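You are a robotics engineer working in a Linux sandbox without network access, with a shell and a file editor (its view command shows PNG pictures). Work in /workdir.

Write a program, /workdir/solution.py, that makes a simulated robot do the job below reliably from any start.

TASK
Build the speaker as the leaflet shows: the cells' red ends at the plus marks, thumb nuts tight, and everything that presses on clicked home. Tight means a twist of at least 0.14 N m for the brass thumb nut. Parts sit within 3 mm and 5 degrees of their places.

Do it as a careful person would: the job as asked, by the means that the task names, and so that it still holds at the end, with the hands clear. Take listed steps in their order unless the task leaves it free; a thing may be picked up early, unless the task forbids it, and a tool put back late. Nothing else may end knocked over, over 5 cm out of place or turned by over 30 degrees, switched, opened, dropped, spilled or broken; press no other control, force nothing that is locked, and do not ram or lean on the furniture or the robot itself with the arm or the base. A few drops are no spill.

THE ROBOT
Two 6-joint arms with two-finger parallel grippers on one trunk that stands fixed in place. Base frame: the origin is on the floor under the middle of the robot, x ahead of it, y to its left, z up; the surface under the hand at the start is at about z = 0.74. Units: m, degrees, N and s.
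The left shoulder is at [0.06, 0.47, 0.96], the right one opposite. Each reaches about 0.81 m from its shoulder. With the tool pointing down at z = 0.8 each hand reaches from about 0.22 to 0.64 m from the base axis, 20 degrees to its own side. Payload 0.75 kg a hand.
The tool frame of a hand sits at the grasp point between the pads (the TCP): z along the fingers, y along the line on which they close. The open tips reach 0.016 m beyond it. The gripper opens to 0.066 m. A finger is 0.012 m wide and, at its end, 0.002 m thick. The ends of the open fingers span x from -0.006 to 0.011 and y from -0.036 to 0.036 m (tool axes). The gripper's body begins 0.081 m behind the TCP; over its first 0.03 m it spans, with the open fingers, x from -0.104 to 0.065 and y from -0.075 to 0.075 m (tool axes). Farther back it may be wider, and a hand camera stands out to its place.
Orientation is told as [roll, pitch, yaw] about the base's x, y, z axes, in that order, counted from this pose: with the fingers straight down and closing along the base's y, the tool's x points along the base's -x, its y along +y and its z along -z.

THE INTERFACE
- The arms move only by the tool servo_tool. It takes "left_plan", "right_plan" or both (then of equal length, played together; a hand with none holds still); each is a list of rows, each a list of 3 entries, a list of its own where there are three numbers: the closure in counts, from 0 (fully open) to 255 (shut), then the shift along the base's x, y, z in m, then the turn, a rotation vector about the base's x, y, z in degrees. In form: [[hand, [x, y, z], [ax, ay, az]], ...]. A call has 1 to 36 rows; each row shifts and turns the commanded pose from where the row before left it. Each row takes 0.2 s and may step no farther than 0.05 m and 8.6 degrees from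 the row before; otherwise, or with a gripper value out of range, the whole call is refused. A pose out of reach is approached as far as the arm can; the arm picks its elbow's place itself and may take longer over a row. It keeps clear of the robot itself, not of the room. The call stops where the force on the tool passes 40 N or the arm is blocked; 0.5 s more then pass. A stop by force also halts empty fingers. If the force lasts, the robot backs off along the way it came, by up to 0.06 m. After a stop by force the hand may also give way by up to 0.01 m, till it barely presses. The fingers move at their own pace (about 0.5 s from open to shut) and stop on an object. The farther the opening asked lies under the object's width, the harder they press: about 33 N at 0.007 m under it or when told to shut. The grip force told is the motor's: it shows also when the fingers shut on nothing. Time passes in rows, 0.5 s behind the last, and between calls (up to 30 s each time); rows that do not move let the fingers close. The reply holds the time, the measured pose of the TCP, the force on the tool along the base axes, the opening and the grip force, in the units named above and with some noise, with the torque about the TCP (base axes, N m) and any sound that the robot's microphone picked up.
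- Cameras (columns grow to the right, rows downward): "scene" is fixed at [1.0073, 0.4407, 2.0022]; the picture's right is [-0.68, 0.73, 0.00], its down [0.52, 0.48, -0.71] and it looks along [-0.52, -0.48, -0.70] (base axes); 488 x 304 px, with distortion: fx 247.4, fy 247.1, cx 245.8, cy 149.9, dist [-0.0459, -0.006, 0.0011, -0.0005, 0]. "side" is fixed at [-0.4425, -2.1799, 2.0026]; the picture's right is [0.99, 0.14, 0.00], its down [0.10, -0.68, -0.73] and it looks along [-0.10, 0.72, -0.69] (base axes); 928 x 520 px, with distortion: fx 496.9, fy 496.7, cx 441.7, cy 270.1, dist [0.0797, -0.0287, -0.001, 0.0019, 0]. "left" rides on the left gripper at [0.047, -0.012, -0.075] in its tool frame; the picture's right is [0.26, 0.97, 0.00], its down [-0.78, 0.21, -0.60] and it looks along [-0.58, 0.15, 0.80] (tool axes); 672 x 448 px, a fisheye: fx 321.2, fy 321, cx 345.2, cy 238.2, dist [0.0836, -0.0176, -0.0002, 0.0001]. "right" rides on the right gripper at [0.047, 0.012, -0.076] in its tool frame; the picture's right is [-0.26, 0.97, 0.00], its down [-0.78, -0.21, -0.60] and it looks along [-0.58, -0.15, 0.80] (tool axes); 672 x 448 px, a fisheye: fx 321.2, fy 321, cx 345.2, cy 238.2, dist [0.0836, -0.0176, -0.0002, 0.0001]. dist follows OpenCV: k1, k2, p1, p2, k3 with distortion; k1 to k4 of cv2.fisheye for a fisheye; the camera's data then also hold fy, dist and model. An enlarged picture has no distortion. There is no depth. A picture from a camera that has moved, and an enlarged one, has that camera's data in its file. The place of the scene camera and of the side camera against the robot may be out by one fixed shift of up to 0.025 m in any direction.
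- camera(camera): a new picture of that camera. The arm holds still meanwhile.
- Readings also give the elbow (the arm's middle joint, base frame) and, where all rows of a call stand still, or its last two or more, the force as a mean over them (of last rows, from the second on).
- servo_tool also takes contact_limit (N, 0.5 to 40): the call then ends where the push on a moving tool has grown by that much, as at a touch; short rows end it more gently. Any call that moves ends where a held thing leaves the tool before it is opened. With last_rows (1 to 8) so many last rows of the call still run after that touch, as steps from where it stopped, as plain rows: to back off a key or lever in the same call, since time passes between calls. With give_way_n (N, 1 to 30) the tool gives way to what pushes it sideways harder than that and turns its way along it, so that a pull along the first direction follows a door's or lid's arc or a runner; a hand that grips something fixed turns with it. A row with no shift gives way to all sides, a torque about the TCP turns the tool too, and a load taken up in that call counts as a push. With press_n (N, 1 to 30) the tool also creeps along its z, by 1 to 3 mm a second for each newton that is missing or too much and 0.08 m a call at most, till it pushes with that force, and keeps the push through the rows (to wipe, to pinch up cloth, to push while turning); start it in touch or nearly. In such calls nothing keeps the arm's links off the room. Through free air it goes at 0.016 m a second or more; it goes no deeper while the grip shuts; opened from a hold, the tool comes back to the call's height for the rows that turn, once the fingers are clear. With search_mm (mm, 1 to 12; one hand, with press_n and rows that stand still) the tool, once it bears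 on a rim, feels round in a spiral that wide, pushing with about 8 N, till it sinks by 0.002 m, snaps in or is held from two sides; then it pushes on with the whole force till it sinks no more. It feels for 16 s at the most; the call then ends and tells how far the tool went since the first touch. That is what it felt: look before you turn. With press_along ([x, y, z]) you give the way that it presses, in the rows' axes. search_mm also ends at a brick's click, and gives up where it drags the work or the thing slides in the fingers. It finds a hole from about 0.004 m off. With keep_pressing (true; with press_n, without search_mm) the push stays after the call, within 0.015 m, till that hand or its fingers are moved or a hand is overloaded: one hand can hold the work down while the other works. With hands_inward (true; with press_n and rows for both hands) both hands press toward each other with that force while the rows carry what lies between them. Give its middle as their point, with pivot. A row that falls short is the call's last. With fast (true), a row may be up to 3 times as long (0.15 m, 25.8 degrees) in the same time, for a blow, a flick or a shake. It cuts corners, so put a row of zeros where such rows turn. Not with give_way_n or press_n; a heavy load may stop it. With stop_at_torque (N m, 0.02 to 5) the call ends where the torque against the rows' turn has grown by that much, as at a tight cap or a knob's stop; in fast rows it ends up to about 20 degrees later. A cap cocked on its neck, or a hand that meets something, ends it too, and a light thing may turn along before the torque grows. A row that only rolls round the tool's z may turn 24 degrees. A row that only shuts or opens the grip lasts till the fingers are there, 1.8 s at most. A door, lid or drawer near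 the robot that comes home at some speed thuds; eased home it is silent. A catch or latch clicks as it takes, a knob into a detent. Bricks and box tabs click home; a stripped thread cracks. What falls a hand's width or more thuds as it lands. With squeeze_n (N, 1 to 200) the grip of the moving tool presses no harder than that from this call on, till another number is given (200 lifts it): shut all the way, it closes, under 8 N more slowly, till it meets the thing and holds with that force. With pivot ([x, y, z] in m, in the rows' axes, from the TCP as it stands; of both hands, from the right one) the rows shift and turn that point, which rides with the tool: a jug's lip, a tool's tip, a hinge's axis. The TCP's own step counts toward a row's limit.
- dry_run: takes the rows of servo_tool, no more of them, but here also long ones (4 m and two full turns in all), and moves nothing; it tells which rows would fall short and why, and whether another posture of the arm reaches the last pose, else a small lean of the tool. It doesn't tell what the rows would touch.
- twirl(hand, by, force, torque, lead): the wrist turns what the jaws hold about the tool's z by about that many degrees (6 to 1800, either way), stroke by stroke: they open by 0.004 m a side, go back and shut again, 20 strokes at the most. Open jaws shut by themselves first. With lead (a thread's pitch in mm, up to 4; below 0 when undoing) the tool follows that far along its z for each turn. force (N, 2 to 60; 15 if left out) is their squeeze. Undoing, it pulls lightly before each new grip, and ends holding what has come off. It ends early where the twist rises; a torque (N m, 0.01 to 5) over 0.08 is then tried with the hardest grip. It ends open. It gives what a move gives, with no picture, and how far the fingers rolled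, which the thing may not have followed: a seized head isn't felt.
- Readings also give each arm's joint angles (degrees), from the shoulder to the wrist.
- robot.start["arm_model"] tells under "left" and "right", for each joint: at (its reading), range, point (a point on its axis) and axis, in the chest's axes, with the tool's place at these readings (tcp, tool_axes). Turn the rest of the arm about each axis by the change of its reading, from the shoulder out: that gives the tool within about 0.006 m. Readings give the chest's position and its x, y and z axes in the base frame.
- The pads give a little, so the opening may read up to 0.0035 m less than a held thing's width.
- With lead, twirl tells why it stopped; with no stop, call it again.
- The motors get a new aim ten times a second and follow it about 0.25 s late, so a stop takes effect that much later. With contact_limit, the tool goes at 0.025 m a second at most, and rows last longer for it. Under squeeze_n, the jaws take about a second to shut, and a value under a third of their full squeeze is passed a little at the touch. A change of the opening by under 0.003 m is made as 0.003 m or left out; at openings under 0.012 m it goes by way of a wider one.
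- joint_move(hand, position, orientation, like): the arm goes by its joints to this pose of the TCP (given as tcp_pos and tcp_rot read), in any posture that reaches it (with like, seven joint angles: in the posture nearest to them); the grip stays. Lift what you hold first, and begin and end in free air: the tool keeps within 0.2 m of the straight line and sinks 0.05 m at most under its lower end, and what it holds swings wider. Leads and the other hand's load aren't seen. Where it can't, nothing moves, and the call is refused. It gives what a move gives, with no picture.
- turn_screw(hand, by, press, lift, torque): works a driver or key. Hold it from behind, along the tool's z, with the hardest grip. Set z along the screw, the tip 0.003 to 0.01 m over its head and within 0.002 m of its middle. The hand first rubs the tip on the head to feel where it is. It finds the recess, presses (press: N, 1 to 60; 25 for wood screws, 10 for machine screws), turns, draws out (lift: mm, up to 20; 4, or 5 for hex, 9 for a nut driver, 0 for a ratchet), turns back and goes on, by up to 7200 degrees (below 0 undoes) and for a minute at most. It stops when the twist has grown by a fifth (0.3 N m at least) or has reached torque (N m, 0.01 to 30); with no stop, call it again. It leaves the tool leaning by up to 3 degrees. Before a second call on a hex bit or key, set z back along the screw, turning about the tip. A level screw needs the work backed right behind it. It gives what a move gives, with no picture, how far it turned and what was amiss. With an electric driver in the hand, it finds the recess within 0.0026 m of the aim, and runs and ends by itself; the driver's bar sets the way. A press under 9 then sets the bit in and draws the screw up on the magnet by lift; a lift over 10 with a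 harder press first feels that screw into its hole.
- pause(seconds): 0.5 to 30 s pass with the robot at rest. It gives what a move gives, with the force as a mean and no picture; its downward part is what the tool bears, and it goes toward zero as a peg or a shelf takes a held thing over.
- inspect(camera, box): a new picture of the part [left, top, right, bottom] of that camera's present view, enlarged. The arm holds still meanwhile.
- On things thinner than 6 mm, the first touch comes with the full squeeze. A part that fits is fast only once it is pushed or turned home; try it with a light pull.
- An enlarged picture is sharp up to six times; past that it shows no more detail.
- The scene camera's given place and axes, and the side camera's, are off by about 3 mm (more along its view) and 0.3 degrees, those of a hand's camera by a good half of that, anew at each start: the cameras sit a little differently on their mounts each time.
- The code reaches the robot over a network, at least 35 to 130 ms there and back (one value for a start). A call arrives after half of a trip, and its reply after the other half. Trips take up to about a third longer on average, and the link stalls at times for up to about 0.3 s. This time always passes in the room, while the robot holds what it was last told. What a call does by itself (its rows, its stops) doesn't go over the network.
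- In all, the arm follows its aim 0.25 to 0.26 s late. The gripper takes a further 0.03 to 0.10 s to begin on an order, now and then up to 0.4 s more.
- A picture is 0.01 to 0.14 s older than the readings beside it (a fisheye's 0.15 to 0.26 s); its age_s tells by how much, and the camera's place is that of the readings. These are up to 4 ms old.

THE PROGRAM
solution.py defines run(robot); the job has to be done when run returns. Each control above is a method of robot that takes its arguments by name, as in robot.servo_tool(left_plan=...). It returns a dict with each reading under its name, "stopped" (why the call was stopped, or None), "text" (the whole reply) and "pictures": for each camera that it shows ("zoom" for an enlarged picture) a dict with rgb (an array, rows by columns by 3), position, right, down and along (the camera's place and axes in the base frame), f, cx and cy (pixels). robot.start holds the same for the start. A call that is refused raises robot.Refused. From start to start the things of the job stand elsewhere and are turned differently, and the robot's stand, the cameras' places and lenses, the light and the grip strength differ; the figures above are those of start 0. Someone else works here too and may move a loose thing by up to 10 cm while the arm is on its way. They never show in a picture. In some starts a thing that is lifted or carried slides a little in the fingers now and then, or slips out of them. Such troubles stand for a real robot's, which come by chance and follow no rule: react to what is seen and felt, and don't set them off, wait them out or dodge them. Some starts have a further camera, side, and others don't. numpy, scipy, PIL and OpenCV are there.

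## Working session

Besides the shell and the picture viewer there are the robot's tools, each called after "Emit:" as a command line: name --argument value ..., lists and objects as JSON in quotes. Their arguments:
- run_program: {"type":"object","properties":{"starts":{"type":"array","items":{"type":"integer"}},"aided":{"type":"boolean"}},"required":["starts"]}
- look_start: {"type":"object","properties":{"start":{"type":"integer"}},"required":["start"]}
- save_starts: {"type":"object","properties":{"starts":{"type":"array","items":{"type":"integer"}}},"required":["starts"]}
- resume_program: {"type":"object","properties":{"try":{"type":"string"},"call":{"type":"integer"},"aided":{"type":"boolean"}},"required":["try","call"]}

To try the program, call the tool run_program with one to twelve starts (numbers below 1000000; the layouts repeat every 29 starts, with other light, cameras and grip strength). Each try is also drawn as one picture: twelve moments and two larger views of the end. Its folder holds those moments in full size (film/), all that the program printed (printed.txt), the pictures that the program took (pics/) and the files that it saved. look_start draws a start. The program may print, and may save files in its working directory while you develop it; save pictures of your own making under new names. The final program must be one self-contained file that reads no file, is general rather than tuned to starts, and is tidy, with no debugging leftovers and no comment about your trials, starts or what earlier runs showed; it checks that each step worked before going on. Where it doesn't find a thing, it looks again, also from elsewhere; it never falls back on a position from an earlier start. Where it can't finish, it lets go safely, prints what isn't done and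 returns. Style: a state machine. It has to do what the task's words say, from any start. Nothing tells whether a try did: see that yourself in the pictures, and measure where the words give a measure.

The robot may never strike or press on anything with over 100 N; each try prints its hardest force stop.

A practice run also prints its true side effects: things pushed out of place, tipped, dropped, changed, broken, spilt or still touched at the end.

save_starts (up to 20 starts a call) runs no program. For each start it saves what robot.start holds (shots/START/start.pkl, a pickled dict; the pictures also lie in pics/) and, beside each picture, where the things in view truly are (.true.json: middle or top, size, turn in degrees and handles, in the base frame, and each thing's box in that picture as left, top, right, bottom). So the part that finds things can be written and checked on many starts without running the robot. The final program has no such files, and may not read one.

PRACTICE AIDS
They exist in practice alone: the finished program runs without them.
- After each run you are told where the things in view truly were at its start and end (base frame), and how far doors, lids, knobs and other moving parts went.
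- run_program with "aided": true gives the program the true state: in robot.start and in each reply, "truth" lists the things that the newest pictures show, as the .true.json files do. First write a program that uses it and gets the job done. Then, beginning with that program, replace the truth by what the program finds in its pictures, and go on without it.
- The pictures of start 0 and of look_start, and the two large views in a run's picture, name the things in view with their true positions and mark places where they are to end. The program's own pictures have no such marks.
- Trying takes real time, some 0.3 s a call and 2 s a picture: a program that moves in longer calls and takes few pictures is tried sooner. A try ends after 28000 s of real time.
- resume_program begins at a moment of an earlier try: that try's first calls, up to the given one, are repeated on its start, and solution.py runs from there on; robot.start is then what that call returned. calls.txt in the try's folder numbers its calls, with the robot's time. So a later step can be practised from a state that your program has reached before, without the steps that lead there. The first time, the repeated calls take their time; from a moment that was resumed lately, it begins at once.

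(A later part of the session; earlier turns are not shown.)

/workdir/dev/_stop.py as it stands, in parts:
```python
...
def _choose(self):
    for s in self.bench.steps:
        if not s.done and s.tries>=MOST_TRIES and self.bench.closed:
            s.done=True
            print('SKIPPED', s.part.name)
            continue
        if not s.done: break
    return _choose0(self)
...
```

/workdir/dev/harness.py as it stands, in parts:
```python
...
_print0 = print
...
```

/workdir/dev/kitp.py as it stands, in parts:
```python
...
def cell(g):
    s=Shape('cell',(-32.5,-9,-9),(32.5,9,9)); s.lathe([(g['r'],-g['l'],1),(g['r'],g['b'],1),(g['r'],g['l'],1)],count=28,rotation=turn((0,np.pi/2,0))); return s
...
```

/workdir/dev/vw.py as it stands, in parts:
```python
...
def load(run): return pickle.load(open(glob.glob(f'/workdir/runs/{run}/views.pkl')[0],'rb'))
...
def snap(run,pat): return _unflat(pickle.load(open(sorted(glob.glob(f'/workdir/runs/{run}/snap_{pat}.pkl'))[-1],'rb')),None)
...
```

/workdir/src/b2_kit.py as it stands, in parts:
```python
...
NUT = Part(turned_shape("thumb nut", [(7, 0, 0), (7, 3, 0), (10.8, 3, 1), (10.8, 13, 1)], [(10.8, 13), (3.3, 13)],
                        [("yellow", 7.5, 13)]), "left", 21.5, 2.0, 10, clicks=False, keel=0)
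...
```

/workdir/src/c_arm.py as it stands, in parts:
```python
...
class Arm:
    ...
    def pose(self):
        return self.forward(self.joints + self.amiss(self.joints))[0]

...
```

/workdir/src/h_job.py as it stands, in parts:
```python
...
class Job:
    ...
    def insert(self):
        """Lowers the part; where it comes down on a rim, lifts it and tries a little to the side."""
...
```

```bash
cd /workdir && cat > /tmp/c1.py <<'E'
import sys; sys.path.insert(0,'/workdir/dev')
from vw import *
import glob,re
for run in sorted(glob.glob('/workdir/runs/03[0-2]_start*'))+sorted(glob.glob('/workdir/runs/029_start*')):
    r=run.split('/')[-1]
    try: V=load(r)
    except Exception as e: continue
    first=None; last=None
    for v in V:
        T=v.get('truth') or []
        c=[(t['centre'],t['yaw']) for t in T if t['name']=='lithium cell']
        sh=[(t['centre'][:2],t['yaw']) for t in T if t['name']=='speaker shell']
        if len(c)==2 and first is None: first=c
        if any(x[0][2]>0.757 and x[0][2]<0.763 for x in c) and sh and v['state'] in('check',): last=(c,sh)
    L=open(run+'/log.txt').read()
    pins=[]
    for m in re.finditer(r'STATE pick call \d+ step ([01]) cell.*?pin cell[^(]*\(([^)]*)\)',L,re.S): pins.append((m.group(1),m.group(2).split()[0],m.group(2).split()[1],m.group(2).split()[-1]))
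    _print0(r,'start',[(x[0][:2],x[1]) for x in first or []],'\n    end',last and [(x[0][:2],x[1]) for x in last[0]],last and last[1],pins)
E
timeout 300 python3 /tmp/c1.py
```

```text
030_start1 start [] 
    end None None [('0', '472.3', '253.3', '-95.0'), ('1', '520.4', '247.7', '85.0')]
030_start10 start [] 
    end None None [('0', '475.6', '307.9', '-89.3'), ('1', '522.5', '309.5', '90.7')]
030_start12 start [] 
    end None None [('0', '452.6', '248.0', '-87.3'), ('1', '500.8', '251.1', '92.4')]
030_start14 start [] 
    end None None [('0', '392.3', '208.0', '-89.4'), ('1', '607.5', '-301.2', '86.6')]
030_start2 start [] 
    end None None [('0', '329.5', '155.7', '-89.8'), ('1', '376.6', '155.8', '94.5')]
030_start22 start [] 
    end None None [('0', '436.6', '259.9', '-90.4'), ('1', '484.0', '261.0', '89.5')]
030_start3 start [] 
    end None None [('0', '429.9', '251.9', '-92.5'), ('1', '477.5', '251.9', '87.3')]
030_start4 start [] 
    end None None [('0', '502.1', '308.9', '-88.6'), ('1', '549.2', '309.7', '91.2')]
030_start7 start [] 
    end None None [('0', '386.4', '185.8', '-94.9'), ('0', '386.3', '186.0', '-94.9'), ('0', '386.3', '185.8', '-94.9')]
030_start9 start [] 
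    end None None [('0', '428.5', '210.9', '-102.8'), ('1', '474.6', '202.1', '77.2')]
031_start1 start [([0.519, 0.253], -95.0), ([0.472, 0.257], -95.0)] 
    end [([0.363, 0.002], -91.0), ([0.398, 0.001], -92.0)] [([0.38, 0.002], -91.0)] [('0', '472.9', '251.8', '-95.1'), ('1', '519.8', '248.2', '84.8')]
031_start12 start [([0.497, 0.247], -87.0), ([0.449, 0.245], -87.0)] 
    end [([0.353, -0.003], -88.0), ([0.388, -0.001], -88.0)] [([0.371, -0.002], -88.0)] [('0', '452.7', '247.6', '-87.4'), ('1', '500.5', '250.6', '92.7')]
031_start14 start [([0.436, 0.211], -89.0), ([0.388, 0.21], -89.0)] 
    end [([0.358, -0.006], -83.0), ([0.393, -0.002], -84.0)] [([0.375, -0.004], -83.0)] [('0', '392.1', '208.3', '-89.2'), ('1', '439.7', '210.6', '90.5')]
031_start22 start [([0.481, 0.26], -90.0), ([0.433, 0.26], -90.0)] 
    end [([0.311, -0.002], -90.0), ([0.346, -0.002], -90.0)] [([0.329, -0.002], -89.0)] [('0', '438.0', '258.8', '-91.0'), ('1', '485.5', '259.1', '89.2')]
031_start3 start [([0.479, 0.244], -92.0), ([0.431, 0.246], -92.0)] 
    end [([0.313, 0.006], -91.0), ([0.348, 0.006], -92.0)] [([0.33, 0.006], -91.0)] [('0', '430.7', '251.9', '-92.9'), ('1', '478.8', '252.3', '87.3')]
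031_start6 start [([0.577, 0.153], -90.0), ([0.529, 0.152], -90.0)] 
    end [([0.408, -0.055], -90.0), ([0.443, -0.056], -92.0)] [([0.426, -0.056], -91.0)] [('0', '524.3', '159.0', '-88.5'), ('1', '570.7', '160.7', '91.0')]
031_start7 start [([0.429, 0.188], -95.0), ([0.382, 0.192], -95.0)] 
    end [([0.27, -0.024], -88.0), ([0.305, -0.023], -88.0)] [([0.287, -0.023], -88.0)] [('0', '384.9', '187.8', '-94.9'), ('1', '432.5', '184.5', '85.0')]
031_start9 start [([0.474, 0.2], -102.0), ([0.427, 0.21], -102.0)] 
    end [([0.321, 0.0], -86.0), ([0.356, 0.003], -85.0)] [([0.339, 0.002], -85.0)] [('0', '428.4', '211.0', '-102.7'), ('1', '474.4', '202.7', '77.1')]
032_start29 start [([0.537, 0.124], -98.0), ([0.489, 0.131], -98.0)] 
    end [([0.352, -0.057], -100.0), ([0.387, -0.063], -100.0)] [([0.369, -0.06], -100.0)] [('0', '482.4', '132.5', '-96.7'), ('1', '528.7', '125.2', '82.9')]
032_start32 start [([0.479, 0.244], -92.0), ([0.431, 0.246], -92.0)] 
    end [([0.295, 0.015], -94.0), ([0.33, 0.012], -95.0)] [([0.312, 0.014], -94.0)] [('0', '430.8', '250.0', '-92.1'), ('1', '479.1', '249.3', '87.8')]
032_start34 start [([0.488, 0.093], -92.0), ([0.44, 0.094], -92.0)] 
    end [([0.351, -0.118], 93.0), ([0.44, 0.094], -92.0)] [([0.334, -0.119], -87.0)] [('0', '481.5', '82.5', '86.7'), ('0', '424.3', '-37.3', '89.0')]
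032_start37 start [([0.54, 0.262], -81.0), ([0.493, 0.255], -81.0)] 
    end [([0.391, 0.006], -89.0), ([0.426, 0.008], -88.0)] [([0.408, 0.007], -88.0)] [('0', '508.9', '242.8', '-82.9'), ('1', '557.2', '247.8', '97.0')]
032_start40 start [([0.493, 0.132], -89.0), ([0.445, 0.131], -89.0)] 
    end [([0.302, -0.069], -93.0), ([0.337, -0.071], -94.0)] [([0.319, -0.07], -93.0)] [('0', '448.1', '127.6', '-88.8'), ('1', '496.7', '127.2', '91.1')]
032_start42 start [([0.513, 0.149], -98.0), ([0.465, 0.156], -98.0)] 
    end [([0.401, -0.05], 88.0), ([0.465, 0.156], -98.0)] [([0.384, -0.049], -92.0)] [('0', '514.8', '148.9', '81.6')]
032_start44 start [([0.428, 0.234], -95.0), ([0.381, 0.238], -95.0)] 
    end [([0.286, 0.001], -94.0), ([0.321, -0.001], -93.0)] [([0.303, 0.0], -93.0)] [('0', '379.0', '237.8', '-97.0'), ('1', '426.1', '234.8', '83.1')]
032_start46 start [([0.498, 0.194], -83.0), ([0.451, 0.189], -83.0)] 
    end [([0.316, -0.041], -91.0), ([0.351, -0.041], -91.0)] [([0.333, -0.041], -90.0)] [('0', '449.1', '184.6', '-83.7'), ('1', '496.7', '189.2', '96.3')]
032_start47 start [([0.547, 0.29], -82.0), ([0.499, 0.284], -82.0)] 
    end [([0.359, 0.031], -93.0), ([0.394, 0.029], -94.0)] [([0.377, 0.03], -94.0)] [('0', '501.0', '285.5', '-81.9'), ('1', '547.8', '293.2', '97.9')]
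032_start49 start [([0.48, 0.156], -90.0), ([0.432, 0.155], -90.0)] 
    end [([0.305, -0.07], -90.0), ([0.34, -0.069], -90.0)] [([0.323, -0.069], -90.0)] [('0', '432.0', '156.8', '-89.1'), ('1', '479.7', '157.0', '90.7')]
032_start50 start [([0.475, 0.188], -87.0), ([0.427, 0.185], -87.0)] 
    end [([0.31, -0.036], -90.0), ([0.345, -0.036], -90.0)] [([0.328, -0.036], -89.0)] [('0', '432.2', '179.5', '-87.0'), ('1', '480.7', '181.0', '93.2')]
032_start52 start [([0.446, 0.222], -90.0), ([0.398, 0.222], -90.0)] 
    end [([0.272, 0.027], -95.0), ([0.307, 0.025], -95.0)] [([0.29, 0.026], -94.0)] [('0', '398.3', '217.4', '-90.7'), ('1', '446.2', '217.2', '89.2')]
029_start0 start [] 
    end None None [('0', '483.3', '133.2', '-97.0'), ('1', '530.6', '126.6', '82.7')]
029_start1 start [] 
    end None None [('0', '472.6', '253.0', '-95.0'), ('1', '518.6', '249.4', '84.8')]
029_start11 start [] 
    end None None [('0', '448.2', '127.4', '-89.1'), ('1', '496.0', '129.0', '90.9')]
029_start13 start [] 
    end None None [('0', '467.3', '154.6', '-98.6'), ('1', '514.0', '149.5', '81.4')]
029_start16 start [] 
    end None None [('0', '411.4', '180.3', '-86.0'), ('1', '459.3', '185.1', '94.1')]
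029_start2 start [] 
    end None None [('0', '329.8', '157.0', '-89.9'), ('1', '377.5', '158.5', '90.2')]
029_start22 start [] 
    end None None [('0', '437.2', '258.7', '-90.8'), ('1', '484.5', '259.6', '89.1')]
029_start25 start [] 
    end None None [('0', '361.5', '142.5', '-101.3'), ('1', '408.4', '133.1', '78.7')]
029_start3 start [] 
    end None None [('0', '429.9', '252.2', '-92.6'), ('1', '478.5', '252.3', '87.3')]
029_start5 start [] 
    end None None [('0', '439.4', '79.2', '-93.8'), ('1', '487.3', '77.3', '86.5')]
029_start6 start [] 
    end None None [('0', '525.1', '159.9', '-88.7'), ('1', '571.3', '160.4', '91.0')]
029_start8 start [] 
    end None None [('0', '514.8', '237.8', '-83.5'), ('1', '562.9', '245.9', '97.1')]
```

```bash
cd /workdir && cat > /tmp/c2.py <<'E'
import sys; sys.path.insert(0,'/workdir/dev')
from vw import *
import glob,re,os
for s in (29,37,44,52,40,47):
    r=f'032_start{s}'
    V=load(r)
    nuts={}
    prev=None
    for v in V:
        T=v.get('truth') or []
        for t in T:
            if 'nut' in t['name']:
                k=tuple(np.round(t['centre'],2))
                if k not in nuts: nuts[k]=(v['n'],v['state'],t['centre'],t['tilt'])
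    _print0(r,[x for x in nuts.values() if x[2][2]<0.76])
    for f in sorted(glob.glob(f'/workdir/runs/{r}/snap_*_choose.pkl'))[:22:1]:
        j=snap(r,os.path.basename(f)[5:-4])
        row=[(np.round(i.pose[:3,3]*1000).astype(int).tolist(),round(i.score,2)) for i in j.bench.stock if i.part is NUT] if hasattr(j,'bench') else None
        if row!=prev: _print0('   ',os.path.basename(f),row)
        prev=row
E
timeout 300 python3 /tmp/c2.py 2>&1 | cut -c1-600; cat dev/harness.py
```

```text
032_start29 [(0, 'prepare', [0.449, 0.293, 0.75], 0), (0, 'prepare', [0.441, 0.235, 0.75], 0), (0, 'prepare', [0.433, 0.178, 0.75], 0), (0, 'prepare', [0.425, 0.12, 0.75], 0), (64, 'place', [0.447, 0.295, 0.75], 0), (79, 'pick', [0.434, 0.165, 0.75], 0), (89, 'screw', [0.434, 0.166, 0.75], 0)]
    snap_0196_choose.pkl [([427, 178, 741], np.float64(0.91)), ([434, 237, 741], np.float64(0.88)), ([441, 294, 741], np.float64(0.91)), ([420, 121, 741], np.float64(0.9))]
    snap_0454_choose.pkl [([434, 237, 741], np.float64(0.88)), ([441, 294, 741], np.float64(0.91)), ([420, 121, 741], np.float64(0.9))]
    snap_0460_choose.pkl [([441, 294, 741], np.float64(0.91)), ([420, 121, 741], np.float64(0.9))]
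    snap_0558_choose.pkl [([441, 294, 741], np.float64(0.91))]
    snap_0581_choose.pkl [([331, -3, 789], np.float64(0.91))]
    snap_0672_choose.pkl []
    snap_0674_choose.pkl [([302, -171, 753], np.float64(0.73))]
    snap_0683_choose.pkl [([300, -171, 752], np.float64(0.73))]
    snap_0694_choose.pkl [([300, -173, 749], np.float64(0.73))]
    snap_0703_choose.pkl [([299, -174, 750], np.float64(0.73))]
    snap_0712_choose.pkl [([299, -174, 751], np.float64(0.73))]
    snap_0730_choose.pkl [([299, -173, 749], np.float64(0.73))]
032_start37 [(0, 'prepare', [0.408, 0.399, 0.75], 0), (0, 'prepare', [0.417, 0.341, 0.75], 0), (0, 'prepare', [0.425, 0.285, 0.75], 0), (0, 'prepare', [0.434, 0.227, 0.75], 0), (38, 'place', [0.426, 0.285, 0.75], 0)]
    snap_0099_choose.pkl [([443, 275, 741], np.float64(0.89)), ([450, 217, 742], np.float64(0.94))]
    snap_0351_choose.pkl [([443, 275, 741], np.float64(0.89))]
    snap_0463_choose.pkl []
    snap_0465_choose.pkl [([375, 113, 789], np.float64(0.91))]
    snap_0492_choose.pkl [([375, -6, 788], np.float64(0.91))]
032_start44 [(0, 'prepare', [0.333, 0.398, 0.75], 0), (0, 'prepare', [0.322, 0.283, 0.75], 0), (0, 'prepare', [0.317, 0.225, 0.75], 0), (4, 'survey', [0.328, 0.341, 0.75], 0), (44, 'place', [0.315, 0.226, 0.75], 0), (86, 'pick', [0.4, -0.005, 0.746], 0)]
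    snap_0103_choose.pkl [([317, 285, 743], np.float64(0.94)), ([310, 227, 744], np.float64(0.94)), ([332, 401, 743], np.float64(0.79))]
    snap_0367_choose.pkl [([317, 285, 743], np.float64(0.94)), ([332, 401, 743], np.float64(0.79))]
    snap_0462_choose.pkl [([332, 401, 743], np.float64(0.79))]
    snap_0488_choose.pkl [([398, -4, 740], np.float64(0.79))]
    snap_0630_choose.pkl []
    snap_0632_choose.pkl [([258, 1, 753], np.float64(0.73))]
    snap_0639_choose.pkl [([360, 116, 799], np.float64(0.76))]
    snap_0643_choose.pkl [([338, 118, 795], np.float32(0.65))]
    snap_0664_choose.pkl [([351, 116, 793], np.float32(0.65))]
    snap_0683_choose.pkl [([353, 116, 797], np.float32(0.65))]
    snap_0687_choose.pkl [([350, 115, 791], np.float32(1.0))]
032_start52 [(0, 'prepare', [0.334, 0.376, 0.75], 0), (0, 'prepare', [0.335, 0.26, 0.75], 0), (0, 'prepare', [0.336, 0.202, 0.75], 0), (3, 'survey', [0.335, 0.318, 0.75], 0), (28, 'shift_shell', [0.335, 0.379, 0.75], 0), (28, 'shift_shell', [0.334, 0.205, 0.75], 0), (37, 'place', [0.334, 0.263, 0.75], 0), (53, 'place', [0.334, 0.321, 0.75], 0), (84, 'pick', [0.383, 0.003, 0.746], 0)]
    snap_0103_choose.pkl [([338, 255, 742], np.float64(0.89)), ([338, 372, 742], np.float64(0.94)), ([338, 196, 741], np.float64(0.9))]
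    snap_0374_choose.pkl [([338, 372, 742], np.float64(0.94)), ([338, 196, 741], np.float64(0.9))]
    snap_0471_choose.pkl [([338, 372, 742], np.float64(0.94))]
    snap_0500_choose.pkl [([381, -2, 740], np.float64(0.94))]
    snap_0612_choose.pkl []
    snap_0614_choose.pkl [([245, -104, 753], np.float64(0.72))]
    snap_0620_choose.pkl [([352, -139, 753], np.float64(0.73))]
    snap_0626_choose.pkl [([284, -108, 753], np.float64(0.73))]
    snap_0635_choose.pkl [([283, -107, 753], np.float64(0.73))]
    snap_0641_choose.pkl [([372, -127, 798], np.float64(0.73))]
    snap_0647_choose.pkl [([482, -107, 753], np.float64(0.73))]
    snap_0656_choose.pkl [([340, 316, 742], np.float64(0.82))]
032_start40 [(0, 'prepare', [0.381, 0.285, 0.75], 0), (0, 'prepare', [0.382, 0.227, 0.75], 0), (0, 'prepare', [0.383, 0.169, 0.75], 0), (0, 'prepare', [0.384, 0.111, 0.75], 0), (53, 'place', [0.381, 0.286, 0.75], 0), (87, 'pick', [0.434, -0.038, 0.746], 0)]
    snap_0097_choose.pkl [([385, 166, 741], np.float64(0.87)), ([384, 225, 741], np.float64(0.86)), ([383, 283, 742], np.float64(0.87)), ([387, 108, 741], np.float64(0.84))]
    snap_0377_choose.pkl [([385, 166, 741], np.float64(0.87)), ([384, 225, 741], np.float64(0.86)), ([387, 108, 741], np.float64(0.84))]
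    snap_0521_choose.pkl [([385, 166, 741], np.float64(0.87)), ([384, 225, 741], np.float64(0.86))]
    snap_0551_choose.pkl [([385, 166, 741], np.float64(0.87)), ([435, -41, 740], np.float64(0.86))]
    snap_0671_choose.pkl [([385, 166, 741], np.float64(0.87))]
    snap_0701_choose.pkl [([434, -40, 740], np.float64(0.87))]
    snap_0813_choose.pkl []
032_start47 [(0, 'prepare', [0.417, 0.429, 0.75], 0), (0, 'prepare', [0.425, 0.371, 0.75], 0), (0, 'prepare', [0.432, 0.314, 0.75], 0), (0, 'prepare', [0.44, 0.257, 0.75], 0), (45, 'pick', [0.429, 0.315, 0.75], 0), (51, 'place', [0.414, 0.431, 0.75], 0)]
    snap_0094_choose.pkl [([434, 317, 742], np.float64(0.86)), ([442, 259, 742], np.float64(0.88)), ([417, 433, 742], np.float64(0.9))]
    snap_0353_choose.pkl [([434, 317, 742], np.float64(0.86)), ([417, 433, 742], np.float64(0.9))]
    snap_0434_choose.pkl [([417, 433, 742], np.float64(0.9))]
    snap_0459_choose.pkl [([352, -13, 791], np.float64(0.9))]
    snap_0575_choose.pkl []
    snap_0580_choose.pkl [([423, 375, 742], np.float64(0.85))]
    snap_0606_choose.pkl [([342, -14, 787], np.float64(0.85))]
    snap_0726_choose.pkl []


# ================= development harness (not part of the final program)
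import pickle as _pk, io as _io, os as _os, time as _tm, traceback as _tb, base64 as _b64, zlib as _zl
np.set_printoptions(precision=2, suppress=True, linewidth=200)
_NAMED = {k: v for k, v in list(globals().items()) if isinstance(v, (Part, Shape))}
_NAMED.update({k + '.shape': v.shape for k, v in list(_NAMED.items()) if isinstance(v, Part)})
_NAMED.update({k + '.side_shape': v.side_shape for k, v in list(_NAMED.items()) if isinstance(v, Part) and v.topples})
_IDS = {id(v): k for k, v in _NAMED.items()}
class _H: calls = 0; robot = None; job = None; log = None; views = []; truth = {}; stop = None; pics = 0; t0 = _tm.time(); time = 0
class _P(_pk.Pickler):
    def persistent_id(self, o):
        if o is _H.robot and o is not None: return 'robot'
        return _IDS.get(id(o))
    def reducer_override(self, o):
        if isinstance(o, type) and o.__name__ in ('Job', 'Arm', 'Eye', 'Bench', 'Item', 'Step', 'Sighting', 'Shape'): return (_pk.loads, (_pk.dumps(None),)) if 0 else NotImplemented
        return NotImplemented
def _flat(o, memo):
    if o is _H.robot and o is not None: return ('@', 'robot')
    if id(o) in _IDS: return ('@', _IDS[id(o)])
    if type(o).__name__ in ('Job', 'Arm', 'Eye', 'Bench', 'Item', 'Step', 'Sighting'):
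        if id(o) not in memo:
            memo[id(o)] = None
            memo[id(o)] = (type(o).__name__, {k: _flat({a: b for a, b in v.items() if a not in ('pictures', 'truth')} if k == 'reply' else v, memo) for k, v in o.__dict__.items()})
        return ('#', id(o))
    if isinstance(o, dict): return ('d', [(_flat(k, memo), _flat(v, memo)) for k, v in o.items()])
    if isinstance(o, (list, tuple, set)): return (type(o).__name__[0], [_flat(v, memo) for v in o])
    return ('v', o)
def _unflat(data, robot):
    root, memo = data
    objs = {k: globals()[n].__new__(globals()[n]) for k, (n, _) in memo.items()}
    def u(x):
        t, v = x
        if t == '@': return robot if v == 'robot' else _NAMED[v]
        if t == '#': return objs[v]
        if t == 'd': return {u(a): u(b) for a, b in v}
        if t in 'lts': return {'l': list, 't': tuple, 's': set}[t](u(a) for a in v)
        return v
    for k, (_, d) in memo.items(): objs[k].__dict__.update({a: u(b) for a, b in d.items()})
    return u(root)
def say(*a):
    if _H.log: print(*a, file=_H.log, flush=True)
def _pp(P): return '(%.1f %.1f %.1f | %.1f %.1f %.1f)' % (*(P[:3, 3] / MM), P[0, 2] / DEG, P[1, 2] / DEG, yaw_of(P) / DEG)
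class _Robot:
    def __init__(self, r): self._r = r; self.start = r.start; self.Refused = r.Refused
    def __getattr__(self, name):
        f = getattr(self._r, name)
        def call(**kw):
            try: r = f(**kw)
            finally: _H.calls += 1
            _H.time = r.get('time', _H.time)
            if 'truth' in r: _H.truth = r['truth']
            if name in ('inspect', 'camera'): _H.pics += 1; return r
            side = kw.get('hand') or ('left' if 'left_plan' in kw else 'right')
            rows = kw.get(side + '_plan') or []
            extra = ' / '.join(l for l in r['text'].split('\n') if not l.startswith(('time', 'left_', 'right_', 'chest', 'truth', 'stops so far')) and 'joints allow' not in l)[:600]
            say('  %d t%.0f %s %s n%d d%s %s-> p%s F%s T%s o%.1f g%.0f %s' % (_H.calls, _H.time, name[:5], side[0], len(rows), np.round(np.sum([x[1] for x in rows], 0) / MM, 1) if rows else '',
                {k: v for k, v in kw.items() if 'plan' not in k and k != 'hand'} or '', np.round(np.array(r[side + '_tcp_pos']) / MM, 1), np.array(r[side + '_force']), np.array(r[side + '_torque']), r[side + '_opening'] / MM, r[side + '_grasp_force'], extra))
            return r
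        return call
_move0 = Arm.move
def _move(self, *goals, **k):
    r = _move0(self, *goals, **k)
    if _H.job and _H.job.state in ('insert', 'pick', 'push', 'screw', 'set_down'): say('      e', np.round(gap(self.pose, goals[-1])[3:] / MM, 1), 'q', np.round(self.joints / DEG, 2), 'sl', np.round(self.slack / DEG, 2))
    return r
Arm.move = _move
_look0 = Eye.look
def _look(self, points):
    v = _look0(self, points); v.rec = dict(n=len(_H.views), call=_H.calls, state=_H.job.state, side=self.arm.side, camera=v.camera, f=v.focal, c=v.centre, opening=self.arm.opening, tool=self.arm.pose, joints=self.arm.joints.copy(), fits=[], truth=_H.truth,
        jpg=cv2.imencode('.jpg', v.rgb[:, :, ::-1], [cv2.IMWRITE_JPEG_QUALITY, 95, cv2.IMWRITE_JPEG_SAMPLING_FACTOR, cv2.IMWRITE_JPEG_SAMPLING_FACTOR_444])[1])
    _H.views.append(v.rec); say(' view', v.rec['n'], self.arm.side, 'call', _H.calls, _pp(self.arm.pose)); return v
Eye.look = _look
def _rec(view, shape, seen, guess=None, tag='', others=()):
    if not hasattr(view, 'rec'): return
    names = lambda things: [(_IDS[id(s)], p) for s, p in things if id(s) in _IDS]
    view.rec['fits'].append(dict(shape=_IDS.get(id(shape)), pose=seen.pose.copy(), score=seen.score, guess=guess, others=names([*view.covers, *others])))
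    say('   %s %s s%.2f' % (tag, shape.name, seen.score), *(['a%.2f sh%.2f t%.2f' % (seen.agreement, seen.shown, seen.tone)] if isinstance(seen, Sighting) else []), _pp(seen.pose), '' if guess is None else 'd' + str(gap(seen.pose, guess) / np.repeat([DEG, MM], 3)))
_pin0, _dis0, _spot0 = pinpoint, discover, spot_parts
def pinpoint(view, shape, guess, spread, others=(), *a, **k):
    s = _pin0(view, shape, guess, spread, others, *a, **k); _rec(view, shape, s, guess, 'pin', others); return s
def discover(view, shape, *a, **k):
    f = _dis0(view, shape, *a, **k)
    for s in f[:2]: _rec(view, shape, s, None, 'dis')
    return f
def spot_parts(view, part, *a, **k):
    f = _spot0(view, part, *a, **k)
    for s in f: _rec(view, s.shape, s, None, 'spot' + ' lying' * bool(s.lying))
    return f
_cal0 = Eye.calibrate
def _cal(self):
    r = _cal0(self); say('   cal', self.arm.side, self.arm.errors / DEG, self.mount_turn / DEG, 'mount', (self.mount - self.given_mount)[:3, 3] / MM, [_pp(p) for p in r.values()][-2:]); return r
Eye.calibrate = _cal
_adv0 = Job.advance
def _adv(self):
    st = self.state; k = self.bench.steps.index(self.step) if self.step else -1
    memo = {}; _pk.dump((_flat(self, memo), memo), open('snap_%04d_%s.pkl' % (_H.calls, st), 'wb'))
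    say('STATE', st, 'call', _H.calls, 'step', k, self.step and self.step.part.name, self.arm.side, 't%.0f real%.0f' % (_H.time, _tm.time() - _H.t0))
    if _H.stop and _H.stop(self): self.state = 'finish'; return
    _adv0(self)
    if st in ('take_stock', 'search', 'survey'):
        say(' shell', _pp(self.bench.shell) if self.bench.shell is not None else None, 'edge', self.bench.table_edge, 'trays', [_pp(p) for p in self.bench.trays.values()])
        for i in self.bench.stock: say('  stock', i.part.name, '%.2f' % i.score, _pp(i.pose))
    if st == 'choose' and self.state == 'pick': say(' plan', self.arm.side, 'lean %.0f' % (np.arccos(min(1, -self.arm.grip[2, 2])) / DEG), 'spot', None if self.spot is None else _pp(self.spot))
Job.advance = _adv
_print0 = print
def print(*a, **k):
    if 'file' not in k: say('!!', *a)
    _print0(*a, **k)
RESUME = None
def run(robot):
    _H.log = open('log.txt', 'w'); _H.robot = robot = _Robot(robot)
    try:
        if RESUME:
            _H.calls = RESUME[0]; _H.job = job = _unflat(_pk.loads(_zl.decompress(_b64.b64decode(RESUME[1]))), robot)
            if 'patch_job' in globals(): patch_job(job)
        else: _H.job = job = Job(robot)
        job.run()
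    except Exception: print(_tb.format_exc()[-900:])
    finally: _pk.dump(_H.views, open('views.pkl', 'wb')); print('calls', _H.calls, 'pics', _H.pics, 'sim %.0f real %.0f' % (_H.time, _tm.time() - _H.t0))
```

```bash
cd /workdir && for s in 37 44 52 47; do echo == $s; awk '/^STATE take_stock/{f=1} /^STATE shift_shell/{exit} f' runs/032_start$s/log.txt | grep -E "view|nut|board|shell .*edge" | grep -v "right call" | cut -c1-170; done
```

```text
== 37
 view 24 left call 58 (492.1 320.6 939.1 | 0.1 0.5 165.8)
 view 25 left call 60 (438.5 59.0 939.1 | 10.0 0.8 9.5)
 view 26 left call 62 (559.3 84.8 929.5 | 22.6 -7.7 -20.2)
   spot amplifier board s0.85 (397.9 374.1 754.7 | -6.5 -0.7 -16.3) 
   spot thumb nut s0.89 (443.1 274.9 741.2 | 0.0 0.4 -0.0) 
   spot thumb nut s0.94 (450.2 217.0 742.0 | 0.1 0.0 0.0) 
 view 27 left call 64 (342.2 55.1 963.5 | -0.8 -0.3 98.2)
 shell (484.5 -0.9 740.0 | 0.0 0.0 0.5) edge 0.35569158671312495 trays ['(533.1 315.3 740.0 | 0.0 0.0 7.1)', '(541.1 -281.9 740.0 | 0.0 0.0 -0.9)']
  stock amplifier board 0.85 (397.9 374.1 754.7 | -6.5 -0.7 -16.3)
  stock thumb nut 0.89 (443.1 274.9 741.2 | 0.0 0.4 -0.0)
  stock thumb nut 0.94 (450.2 217.0 742.0 | 0.1 0.0 0.0)
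== 44
 view 24 left call 57 (370.9 327.9 941.0 | -0.2 0.5 -136.7)
 view 25 left call 59 (363.8 51.3 938.8 | 0.1 0.6 170.1)
 view 26 left call 61 (472.3 51.6 938.8 | 14.8 -0.0 -0.1)
   spot amplifier board s0.88 (299.7 357.9 756.3 | -7.0 1.3 96.0) 
   spot thumb nut s0.94 (317.4 284.6 742.8 | 0.2 0.4 0.0) 
   spot thumb nut s0.94 (309.9 226.7 743.5 | 0.2 0.2 -0.0) 
   spot thumb nut s0.79 (332.2 400.7 743.3 | 0.1 -0.0 0.0) 
 view 27 left call 63 (217.7 46.4 968.1 | -1.2 0.2 55.3)
 shell (453.9 -10.9 740.0 | 0.0 0.0 164.1) edge 0.23550884823794072 trays ['(413.4 308.0 740.0 | 0.0 0.0 -7.3)', '(437.2 -290.7 740.0 | 0.0 0.0 -1.6)']
  stock amplifier board 0.88 (299.7 357.9 756.3 | -7.0 1.3 96.0)
  stock thumb nut 0.94 (317.4 284.6 742.8 | 0.2 0.4 0.0)
  stock thumb nut 0.94 (309.9 226.7 743.5 | 0.2 0.2 -0.0)
  stock thumb nut 0.79 (332.2 400.7 743.3 | 0.1 -0.0 0.0)
== 52
 view 23 left call 55 (385.1 291.1 941.6 | -0.6 0.2 -46.5)
 view 24 left call 57 (355.5 -11.3 939.3 | 5.3 1.3 26.8)
 view 25 left call 59 (475.5 15.0 928.0 | 16.9 -7.4 -24.0)
   spot amplifier board s0.84 (307.7 330.0 754.9 | -6.7 -0.2 -51.7) 
   spot thumb nut s0.89 (337.9 254.6 741.6 | 0.1 0.4 -0.0) 
   spot thumb nut s0.94 (337.5 371.9 742.4 | 0.0 0.1 0.0) 
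   spot thumb nut s0.90 (338.1 196.3 741.4 | 0.0 0.1 -0.0) 
 view 26 left call 61 (237.8 25.6 970.0 | -0.9 -1.0 164.7)
 shell (387.0 -50.3 740.0 | 0.0 0.0 105.3) edge 0.2193111684447373 trays ['(430.8 282.4 740.0 | 0.0 0.0 0.2)', '(450.2 -384.0 740.0 | 0.0 0.0 4.4)']
  stock amplifier board 0.84 (307.7 330.0 754.9 | -6.7 -0.2 -51.7)
  stock thumb nut 0.89 (337.9 254.6 741.6 | 0.1 0.4 -0.0)
  stock thumb nut 0.94 (337.5 371.9 742.4 | 0.0 0.1 0.0)
  stock thumb nut 0.90 (338.1 196.3 741.4 | 0.0 0.1 -0.0)
== 47
 view 22 left call 51 (481.6 362.7 935.9 | -0.6 0.4 -70.7)
 view 23 left call 53 (451.9 89.4 937.3 | 4.9 0.8 19.7)
 view 24 left call 55 (568.6 108.8 932.3 | 18.0 -6.3 -21.6)
   spot amplifier board s0.83 (468.2 396.3 756.3 | 0.2 -0.9 36.8) 
   spot thumb nut s0.86 (433.9 316.8 741.5 | 0.1 0.4 0.0) 
   spot thumb nut s0.88 (442.4 259.5 742.4 | 0.0 -0.1 0.0) 
   spot thumb nut s0.90 (416.9 433.0 742.3 | -0.1 0.1 -0.0) 
 view 25 left call 57 (332.2 100.2 964.6 | -0.3 -0.3 140.1)
 shell (581.4 36.7 740.0 | 0.0 0.0 -56.8) edge 0.3235413300569884 trays ['(521.5 360.4 740.0 | 0.0 0.0 8.3)', '(537.7 -261.8 740.0 | 0.0 0.0 1.5)']
  stock amplifier board 0.83 (468.2 396.3 756.3 | 0.2 -0.9 36.8)
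  stock thumb nut 0.86 (433.9 316.8 741.5 | 0.1 0.4 0.0)
  stock thumb nut 0.88 (442.4 259.5 742.4 | 0.0 -0.1 0.0)
  stock thumb nut 0.90 (416.9 433.0 742.3 | -0.1 0.1 -0.0)
```

```bash
cd /workdir && cat src/d_view.py src/e_eye.py
```

```text
# ---------------------------------------------------------------- pictures

TONES = {
    "red": lambda hue, sat, light: ((hue < 14) | (hue > 335)) & (sat > 0.33),
    "not red": lambda hue, sat, light: ~TONES["red"](hue, sat, light),
    "orange": lambda hue, sat, light: (hue > 12) & (hue < 42) & (sat > 0.5),
    "yellow": lambda hue, sat, light: (hue > 28) & (hue < 62) & (sat > 0.5),
    "green": lambda hue, sat, light: (hue > 85) & (hue < 175) & (sat > 0.22),
    "blue": lambda hue, sat, light: (hue > 192) & (hue < 245) & (sat > 0.36),
    "dark": lambda hue, sat, light: (light < 0.62) & ((sat < 0.4) | (light < 0.25)),
    "not dark": lambda hue, sat, light: light > 0.5,
    "grey": lambda hue, sat, light: (light > 0.2) & (sat < 0.33),
    "pale": lambda hue, sat, light: (light > 0.55) & (sat < 0.38),
}


class Sighting:
    """A shape's pose as fitted to a picture, with the share of its edges that show and that agree."""

    def __init__(self, pose, agreement=0.0, shown=0.0, tone=0.0, spread=np.full(6, np.inf)):
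        self.pose, self.agreement, self.shown, self.tone, self.spread = pose, agreement, shown, tone, spread

    @property
    def score(self):
        return self.agreement * min(1.0, self.tone + 0.3) * min(1.0, self.shown / 0.3)


class View:
    """An enlarged picture with its camera's pose and the things (shape, pose) that stand in the way."""

    def __init__(self, picture, camera, covers=()):
        self.camera, self.covers = camera, list(covers)
        self.focal, self.centre = picture["f"], np.array([picture["cx"], picture["cy"]])
        self.rgb = np.ascontiguousarray(picture["rgb"])
        self.image = cv2.GaussianBlur(255 * (self.rgb.astype(np.float32) / 255) ** 0.8, (0, 0), 1.0)
        self.size = np.array(self.rgb.shape[1::-1])
        rise = np.linalg.norm(self.image[:, 1:] - self.image[:, :-1], axis=2)
        self.faintest = max(1.5, 3.0 * float(np.median(rise)))
        self.masks = {}

    def project(self, points):
        local = (points - self.camera[:3, 3]) @ self.camera[:3, :3]
        return local[..., :2] / np.maximum(local[..., 2:], 1e-3) * self.focal + self.centre

    def pixel_size(self, point):
        return max((point - self.camera[:3, 3]) @ self.camera[:3, 2], 0.03) / self.focal

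    def inside(self, pixels):
        return ((pixels > 4) & (pixels < self.size - 5)).all(-1)

    def shows(self, points, others=()):
        seen = self.inside(self.project(points))
        for shape, pose in (*self.covers, *others):
            back = inverse(pose)
            seen[seen] = ~shape.hides(carry(back, self.camera[:3, 3]), carry(back, points[seen]))
        return seen

    def edges_of(self, shape, pose, others=()):
        """The shape's edge samples in plain sight, and their share of those that it does not hide itself (of 150,
        where it has more)."""
        eye = carry(inverse(pose), self.camera[:3, 3])
        edges = shape.edges(eye)
        edges = edges[~shape.hides(eye, edges[:, :3])]
        seen = self.shows(carry(pose, edges[:, :3]), others)
        return edges[seen], seen.sum() / np.clip(len(seen), 1, 150)

    def mask(self, tone):
        if tone not in self.masks:
            hue, sat, value = cv2.split(cv2.cvtColor(cv2.GaussianBlur(self.rgb, (0, 0), 1.5).astype(np.float32) / 255,
                                                     cv2.COLOR_RGB2HSV))
            self.masks[tone] = TONES[tone](hue, sat, value / np.percentile(value, 75))
        return self.masks[tone]

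    def sample(self, field, pixels):
        index = np.clip(np.round(pixels), 0, self.size - 1).astype(int)
        return field[index[..., 1], index[..., 0]]

    def tone_agreement(self, shape, pose, others=()):
        if not shape.spots:
            return 1.0
        points = carry(pose, [point for point, _ in shape.spots])
        seen = self.shows(points, (*others, (shape, pose)))
        hits = np.array([self.sample(self.mask(tone), pixel) for (_, tone), pixel in zip(shape.spots, self.project(points))])
        return hits[seen].mean() if seen.any() else 0.7

    def probe(self, pose, edges, span):
        """For each edge sample: how far across it the picture has an edge, how strong that is, and how the sample
        moves across with a nudge of the pose."""
        points = carry(pose, edges[:, :3])
        pixels = self.project(points)
        along = unit(self.project(points + 1e-4 * edges[:, 3:] @ pose[:3, :3].T) - pixels)
        across = along[:, ::-1] * (1, -1)
        steps = np.arange(-span - 1.5, span + 1.51, 0.5)
        profile = 0
        for aside in (-3, -1, 1, 3):
            grid = (pixels[:, None] + steps[:, None] * across[:, None] + aside * along[:, None]).astype(np.float32)
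            profile += cv2.remap(self.image, grid[..., 0], grid[..., 1], cv2.INTER_LINEAR, borderMode=cv2.BORDER_REPLICATE) / 4
        rise = np.linalg.norm(profile[:, 4:] - profile[:, :-4], axis=2)
        steps, middle = steps[3:-3], rise[:, 1:-1]
        peaks = (middle >= rise[:, :-2]) & (middle > rise[:, 2:]) & (middle > self.faintest)
        appeal = peaks * np.minimum(middle, 8 * self.faintest) * np.exp(-0.5 * (steps / (0.6 * span)) ** 2)
        best, rows = appeal.argmax(1), np.arange(len(edges))
        before, peak, after = (rise[rows, best + k] for k in range(3))
        offset = steps[best] + 0.25 * (before - after) / np.minimum(before - 2 * peak + after, -1e-6)
        strength = (appeal.max(1) > 0) * np.minimum(peak / (2.5 * self.faintest), 1) * self.inside(pixels)
        local = (points - self.camera[:3, 3]) @ self.camera[:3, :3]
        slope = self.focal / local[:, 2:] * np.c_[across, -(across * local[:, :2]).sum(1) / local[:, 2]] @ self.camera[:3, :3].T
        return np.where(strength > 0, offset, 0), strength, np.c_[np.cross(points - pose[:3, 3], slope), slope]

    def fit(self, shape, guess, leeway, reach=3 * MM, others=(), start=None):
        """Moves the shape till its edges lie on the picture's. leeway is how far (turns, shifts; or their
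        covariance) it may plausibly be from the guess, reach how far off the edges are sought at first."""
        prior = np.linalg.inv(np.diag(np.square(leeway)) if np.ndim(leeway) == 1 else leeway)
        pose = guess if start is None else start
        pixel = self.pixel_size(carry(pose, shape.middle))
        finest = max(2.0, 0.45 * MM / pixel)
        for k, span in enumerate(np.geomspace(np.clip(reach / pixel, finest, 40), finest, 9)):
            if k % 4 == 0:
                edges, shown = self.edges_of(shape, pose, others)
                if len(edges) < 8:
                    return Sighting(pose)
            offset, strength, jacobian = self.probe(pose, edges, span)
            step, astray = np.zeros(6), gap(guess, pose)
            noise = max(span / 3, 1.0) ** 2 * max(1.0, len(edges) / 40)
            for _ in range(4):
                weight = strength / (1 + ((offset - jacobian @ step) / (span / 2.5)) ** 2) ** 2 / noise
                information = jacobian.T @ (jacobian * weight[:, None]) + prior
                step = np.linalg.solve(information, jacobian.T @ (weight * offset) + prior @ astray)
            pose = nudge(pose, step)
        offset, strength, _ = self.probe(pose, edges, 1.5 * finest)
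        agreement = np.mean(strength * (np.abs(offset) < 0.7 * finest))
        return Sighting(pose, agreement, shown, self.tone_agreement(shape, pose, others),
                        np.sqrt(np.diag(np.linalg.inv(information))))

    def edge_field(self, blur):
        """How clearly edges run at each pixel, with the direction as a doubled angle."""
        image = cv2.GaussianBlur(self.image, (0, 0), max(0.5, blur / 3))
        gx, gy = cv2.Sobel(image, -1, 1, 0) / 8, cv2.Sobel(image, -1, 0, 1) / 8
        field = np.dstack([(gx * gx - gy * gy).sum(2), 2 * (gx * gy).sum(2)])
        field /= np.linalg.norm(field, axis=2, keepdims=True) + (2.5 * self.faintest / max(1, blur / 2)) ** 2
        return cv2.GaussianBlur(field, (0, 0), max(0.5, blur / 2))

    def seek(self, shape, around, extent, turns=(0.0,), pitch=2 * MM, count=5, others=()):
        """Likely poses of a shape within an extent (x, y) of a pose, turned about the vertical by one of the turns."""
        xs, ys = (np.arange(-half, half + 1e-9, pitch) for half in extent)
        places = (np.array(np.meshgrid(xs, ys, [0.0])).reshape(3, -1).T + around[:3, 3]).astype(np.float32)
        places = places[self.inside(self.project(places + around[:3, :3] @ shape.middle))]
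        if not len(places):
            return []
        rotations = [about_z(angle) @ around[:3, :3] for angle in turns]
        known = self.open_sky(others)
        tones = np.ones((len(rotations), len(places)), np.float32)
        if shape.spots:
            tones[:] = 0
            fields = {tone: np.where(known, self.mask(tone), np.float32(0.5)) for tone in {t for _, t in shape.spots}}
            for row, rotation in zip(tones, rotations):
                for point, tone in shape.spots:
                    row += self.sample(fields[tone], self.project(places + rotation @ point)) / len(shape.spots)
        floor = max(0.6 * tones.max(), np.sort(tones, axis=None)[-min(tones.size, 40000)])
        field = self.edge_field(pitch / self.pixel_size(places.mean(0))) * known[..., None]
        lines = np.vstack(shape.top_lines)
        lines = lines[np.linspace(0, len(lines) - 1, min(len(lines), 90)).astype(int)]
        ranked = []
        for row, rotation in zip(tones, rotations):
            kept = places[row >= floor]
            if len(kept):
                points = kept[:, None] + lines[:, :3] @ rotation.T * MM
                pixels = self.project(points)
                along = unit(self.project(points + lines[:, 3:] @ rotation.T * 1e-4) - pixels)
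                seen = self.sample(field, pixels)
                match = (seen[..., 0] * (along[..., 1] ** 2 - along[..., 0] ** 2) - seen[..., 1] * 2 * along.prod(-1)).mean(1)
                score = (match + 0.1) * row[row >= floor] ** 2
                ranked += [(score[k], frame(rotation, kept[k])) for k in np.argsort(-score)[:400]]
        chosen = []
        for _, pose in sorted(ranked, key=lambda entry: -entry[0])[:3000]:
            if all(np.abs(carry(pose, shape.corners) - carry(other, shape.corners)).max() > 3.5 * pitch for other in chosen):
                chosen.append(pose)
                if len(chosen) == count:
                    break
        return chosen

    def open_sky(self, others=()):
        """The pixels that no cover hides, without the picture's border."""
        known = np.zeros(self.rgb.shape[:2], np.uint8)
        known[2:-2, 2:-2] = 1
        for shape, pose in (*self.covers, *others):
            for points in shape.hulls:
                pixels = np.clip(self.project(carry(pose, points)), -2e4, 2e4).astype(np.int32)
                cv2.fillConvexPoly(known, cv2.convexHull(pixels), 0)
        return known > 0


# ---------------------------------------------------------------- looking

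def leeway(tilt, yaw, across, up):
    """Standard deviations, from degrees and mm."""
    return np.array([tilt * DEG, tilt * DEG, yaw * DEG, across * MM, across * MM, up * MM])


def covariance(shape, pose, spread, pivot=None):
    """The spread, which may be given for a pivot's place and axes, with no freedom to spin for a round shape."""
    to_world = np.eye(6)
    if pivot is not None:
        to_world = np.kron(np.eye(2), pivot[:3, :3])
        to_world[3:, :3] = skew(pivot[:3, 3] - pose[:3, 3]) @ pivot[:3, :3]
    matrix = to_world @ np.diag(np.square(spread)) @ to_world.T
    if shape.round_about is not None:
        axis = np.r_[pose[:3, shape.round_about], 0, 0, 0]
        matrix = np.linalg.inv(np.linalg.inv(matrix) + 1e8 * np.outer(axis, axis))
    return matrix


def around(point, half_x, half_y, half_z=0.0):
    return box_corners((-half_x, -half_y, -half_z), (half_x, half_y, half_z)) + point


def pinpoint(view, shape, guess, spread, others=(), pivot=None, good=0.85):
    """Fits a shape near a guess; where the fit is poor, it tries other depths and the likely places round about."""
    prior = covariance(shape, guess, spread, pivot)

    def better(start, reach):
        return max(best, view.fit(shape, guess, prior, reach, others, start), key=lambda seen: seen.score)

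    best = view.fit(shape, guess, prior, min(spread[3], 4 * MM), others)
    if best.score < good - 0.1:
        extent = 2.5 * spread[3]
        pitch = max(extent / 12, 0.6 * MM)
        count = 0 if shape.round_about == 2 else min(int(2.5 * spread[2] * shape.size[0] / (3 * pitch)), 6)
        turns = np.linspace(-2.5, 2.5, 2 * count + 1) * spread[2] * min(count, 1)
        for start in view.seek(shape, guess, (extent, extent), turns, pitch, 4, others):
            best = better(start, 2.5 * pitch)
    if 0.3 < best.score < good:
        ray = unit(view.camera[:3, 3] - (guess if pivot is None else pivot)[:3, 3])
        for start in [shift(*way * depth * spread[5]) @ best.pose for way in (ray, UP) for depth in (1.2, -1.2)]:
            best = better(start, 2 * MM)
        best = better(best.pose, 3 * MM)
    return best


def discover(view, shape, centre, extent, turns, count=4):
    """The best fits of a level shape anywhere in a region, seen by a camera whose own pose is known only roughly."""
    found = []
    for guess in view.seek(shape, frame(None, centre), extent, turns, 4 * MM, count):
        prior = covariance(shape, guess, leeway(3.5, 6, 12, 14))
        best = view.fit(shape, guess, prior, 9 * MM)
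        for step in np.array([(4, 0, 0), (-4, 0, 0), (0, 4, 0), (0, -4, 0), (0, 0, 12), (0, 0, -12)]) if len(found) < 2 else ():
            if best.score < 0.8:
                ray = unit(view.camera[:3, 3] - guess[:3, 3])
                start = nudge(guess, np.r_[step[:2] * DEG, 0, ray * step[2] * MM])
                best = max(best, view.fit(shape, guess, prior, 7 * MM, start=start), key=lambda seen: seen.score)
        found.append(best)
    return sorted(found, key=lambda seen: -seen.score)


class Eye:
    """An arm's camera. It learns its own mount and the arm's joint errors from what it sees."""

    def __init__(self, arm):
        self.arm = arm
        picture = arm.robot.start["pictures"][arm.side]
        self.lens = np.array([[picture["f"], 0, picture["cx"]], [0, picture["fy"], picture["cy"]], [0, 0, 1]])
        self.distortion = np.array(picture["dist"], float)
        self.size = np.array(picture["rgb"].shape[1::-1])
        self.given_mount = inverse(arm.forward(arm.joints)[0]) @ camera_pose(picture)
        self.mount = self.given_mount.copy()
        self.mount_turn = np.zeros(3)
        self.landmarks = []

    def look(self, points):
        """An enlarged picture that takes in these points."""
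        arm = self.arm
        local = carry(inverse(arm.pose @ self.mount), points)
        rays = local[:, :2] / np.maximum(local[:, 2:], 0.01)
        rays = np.clip(rays, (-1.25, -1.05), (1.25, 0.7))
        middle, half = (rays.max(0) + rays.min(0)) / 2, np.maximum(np.ptp(rays, axis=0) / 2, 0.16)
        sides = middle + half * np.array([(-1, 0), (1, 0), (0, -1), (0, 1)])
        pixels = cv2.fisheye.distortPoints(sides[None], self.lens, self.distortion)[0]
        low = np.clip(pixels.min(0), 0, self.size - 60)
        high = np.clip(pixels.max(0), low + 50, self.size)
        picture = arm.robot.inspect(camera=arm.side, box=[int(v) for v in (*low, *high)])["pictures"]["zoom"]
        arm.joints = arm.solve(camera_pose(picture) @ inverse(self.given_mount), arm.joints)
        held = [(arm.load.shape, arm.pose @ inverse(arm.grip))] if arm.load else []
        return View(picture, arm.pose @ self.mount, [(fingers_shape(arm.opening), arm.pose), *held])

    def lookout(self, target, distance, swing=0.0, lean=0.0):
        """A pose from which the camera has the target at about this distance, clear of the fingers."""
        arm, target = self.arm, np.asarray(target, float)
        poses = []
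        for extra in np.array([0, 5, -5, 10, -10, 15, 20, -20, 25, 30, 35, 40]) * DEG:
            for share in (1.0, 0.5, 0.0):
                pose = tool_pose((0, 0, 0), arm.bearing(target) + share * swing, lean + extra)
                sight = pose[:3, :3] @ turn((0, -6 * DEG, 0)) @ UP
                pose[:3, 3] = target - distance * sight - pose[:3, :3] @ self.mount[:3, 3]
                pose[2, 3] = max(pose[2, 3], TRAVEL_Z - 0.025)
                poses.append(pose)
        strain = arm.strain(np.array(poses))
        return poses[int(np.argmin(np.maximum(strain, 0.5)))]

    def learn_mount(self):
        """Finds the camera's true place on the hand from the open fingers, if need be against other backgrounds."""
        arm, shape = self.arm, fingers_shape(self.arm.opening)
        shape.blocks = []
        shifts = [shift(x * MM, y * MM, z * MM) for x in range(-4, 5, 2) for y in (-3, -1, 1, 3) for z in range(-6, 7, 3)]
        for least in (0.9, 0.9, 0.7):
            arm.send([], 2)
            view = self.look(carry(arm.pose, shape.corners))
            view.covers, tool = [], arm.pose
            seen = max((view.fit(shape, tool, leeway(0.02, 0.02, 2.5, 2.5), 2.5 * MM, start=tool @ start) for start in shifts),
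                       key=lambda seen: seen.agreement)
            if seen.agreement > least:
                self.mount[:3, 3] -= (inverse(tool) @ seen.pose)[:3, 3]
                return
            arm.travel(shift(-0.03, np.sign(arm.shoulder[1]) * 0.03) @ tool)

    def note(self, name, seen, level, round_shape=False):
        """Keeps the sighting of a level thing that stands still at a known height, to calibrate by."""
        noise = np.hypot(seen.spread, leeway(0.2, 0.15, 0.6, 0.6))
        noise[2] = np.inf if round_shape else noise[2]
        self.landmarks.append((name, self.arm.joints, inverse(self.arm.pose @ self.mount) @ seen.pose, level, noise))

    def calibrate(self):
        """Fits the joint errors and the mount's turn to all landmarks; gives where these now are."""
        arm = self.arm
        names = list(dict.fromkeys(mark[0] for mark in self.landmarks))
        unturned = frame(turn(-self.mount_turn) @ self.mount[:3, :3], self.mount[:3, 3])
        expected = np.r_[np.full(6, 2.0), np.full(3, 3.0), np.full(3, 0.25)] * DEG

        def sightings(values):
            mount = nudge(unturned, np.r_[values[9:], 0, 0, 0])
            return [arm.forward(joints + arm.amiss(joints, values[:9]))[0] @ mount @ local for _, joints, local, _, _ in self.landmarks]

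        def places(poses):
            found = {}
            for name in names:
                own = [(pose, mark[3]) for pose, mark in zip(poses, self.landmarks) if mark[0] == name]
                yaw = np.angle(sum(np.exp(1j * yaw_of(pose)) for pose, _ in own))
                found[name] = frame(about_z(yaw), (*np.mean([pose[:2, 3] for pose, _ in own], axis=0), own[0][1]))
            return found

        def residuals(values):
            values = np.r_[arm.errors[0], values[1:]]
            poses = sightings(values)
            found = places(poses)
            misfits = np.concatenate([gap(pose, found[mark[0]]) / mark[4] for pose, mark in zip(poses, self.landmarks)])
            return np.r_[misfits / (1 + (misfits / 3) ** 2) ** 0.25, values / expected]

        values = least_squares(residuals, np.r_[arm.errors, self.mount_turn], x_scale=DEG, max_nfev=8).x
        values[0] = arm.errors[0]
        arm.errors, self.mount_turn = values[:9], values[9:]
        self.mount = nudge(unturned, np.r_[self.mount_turn, 0, 0, 0])
        return places(sightings(values))
```

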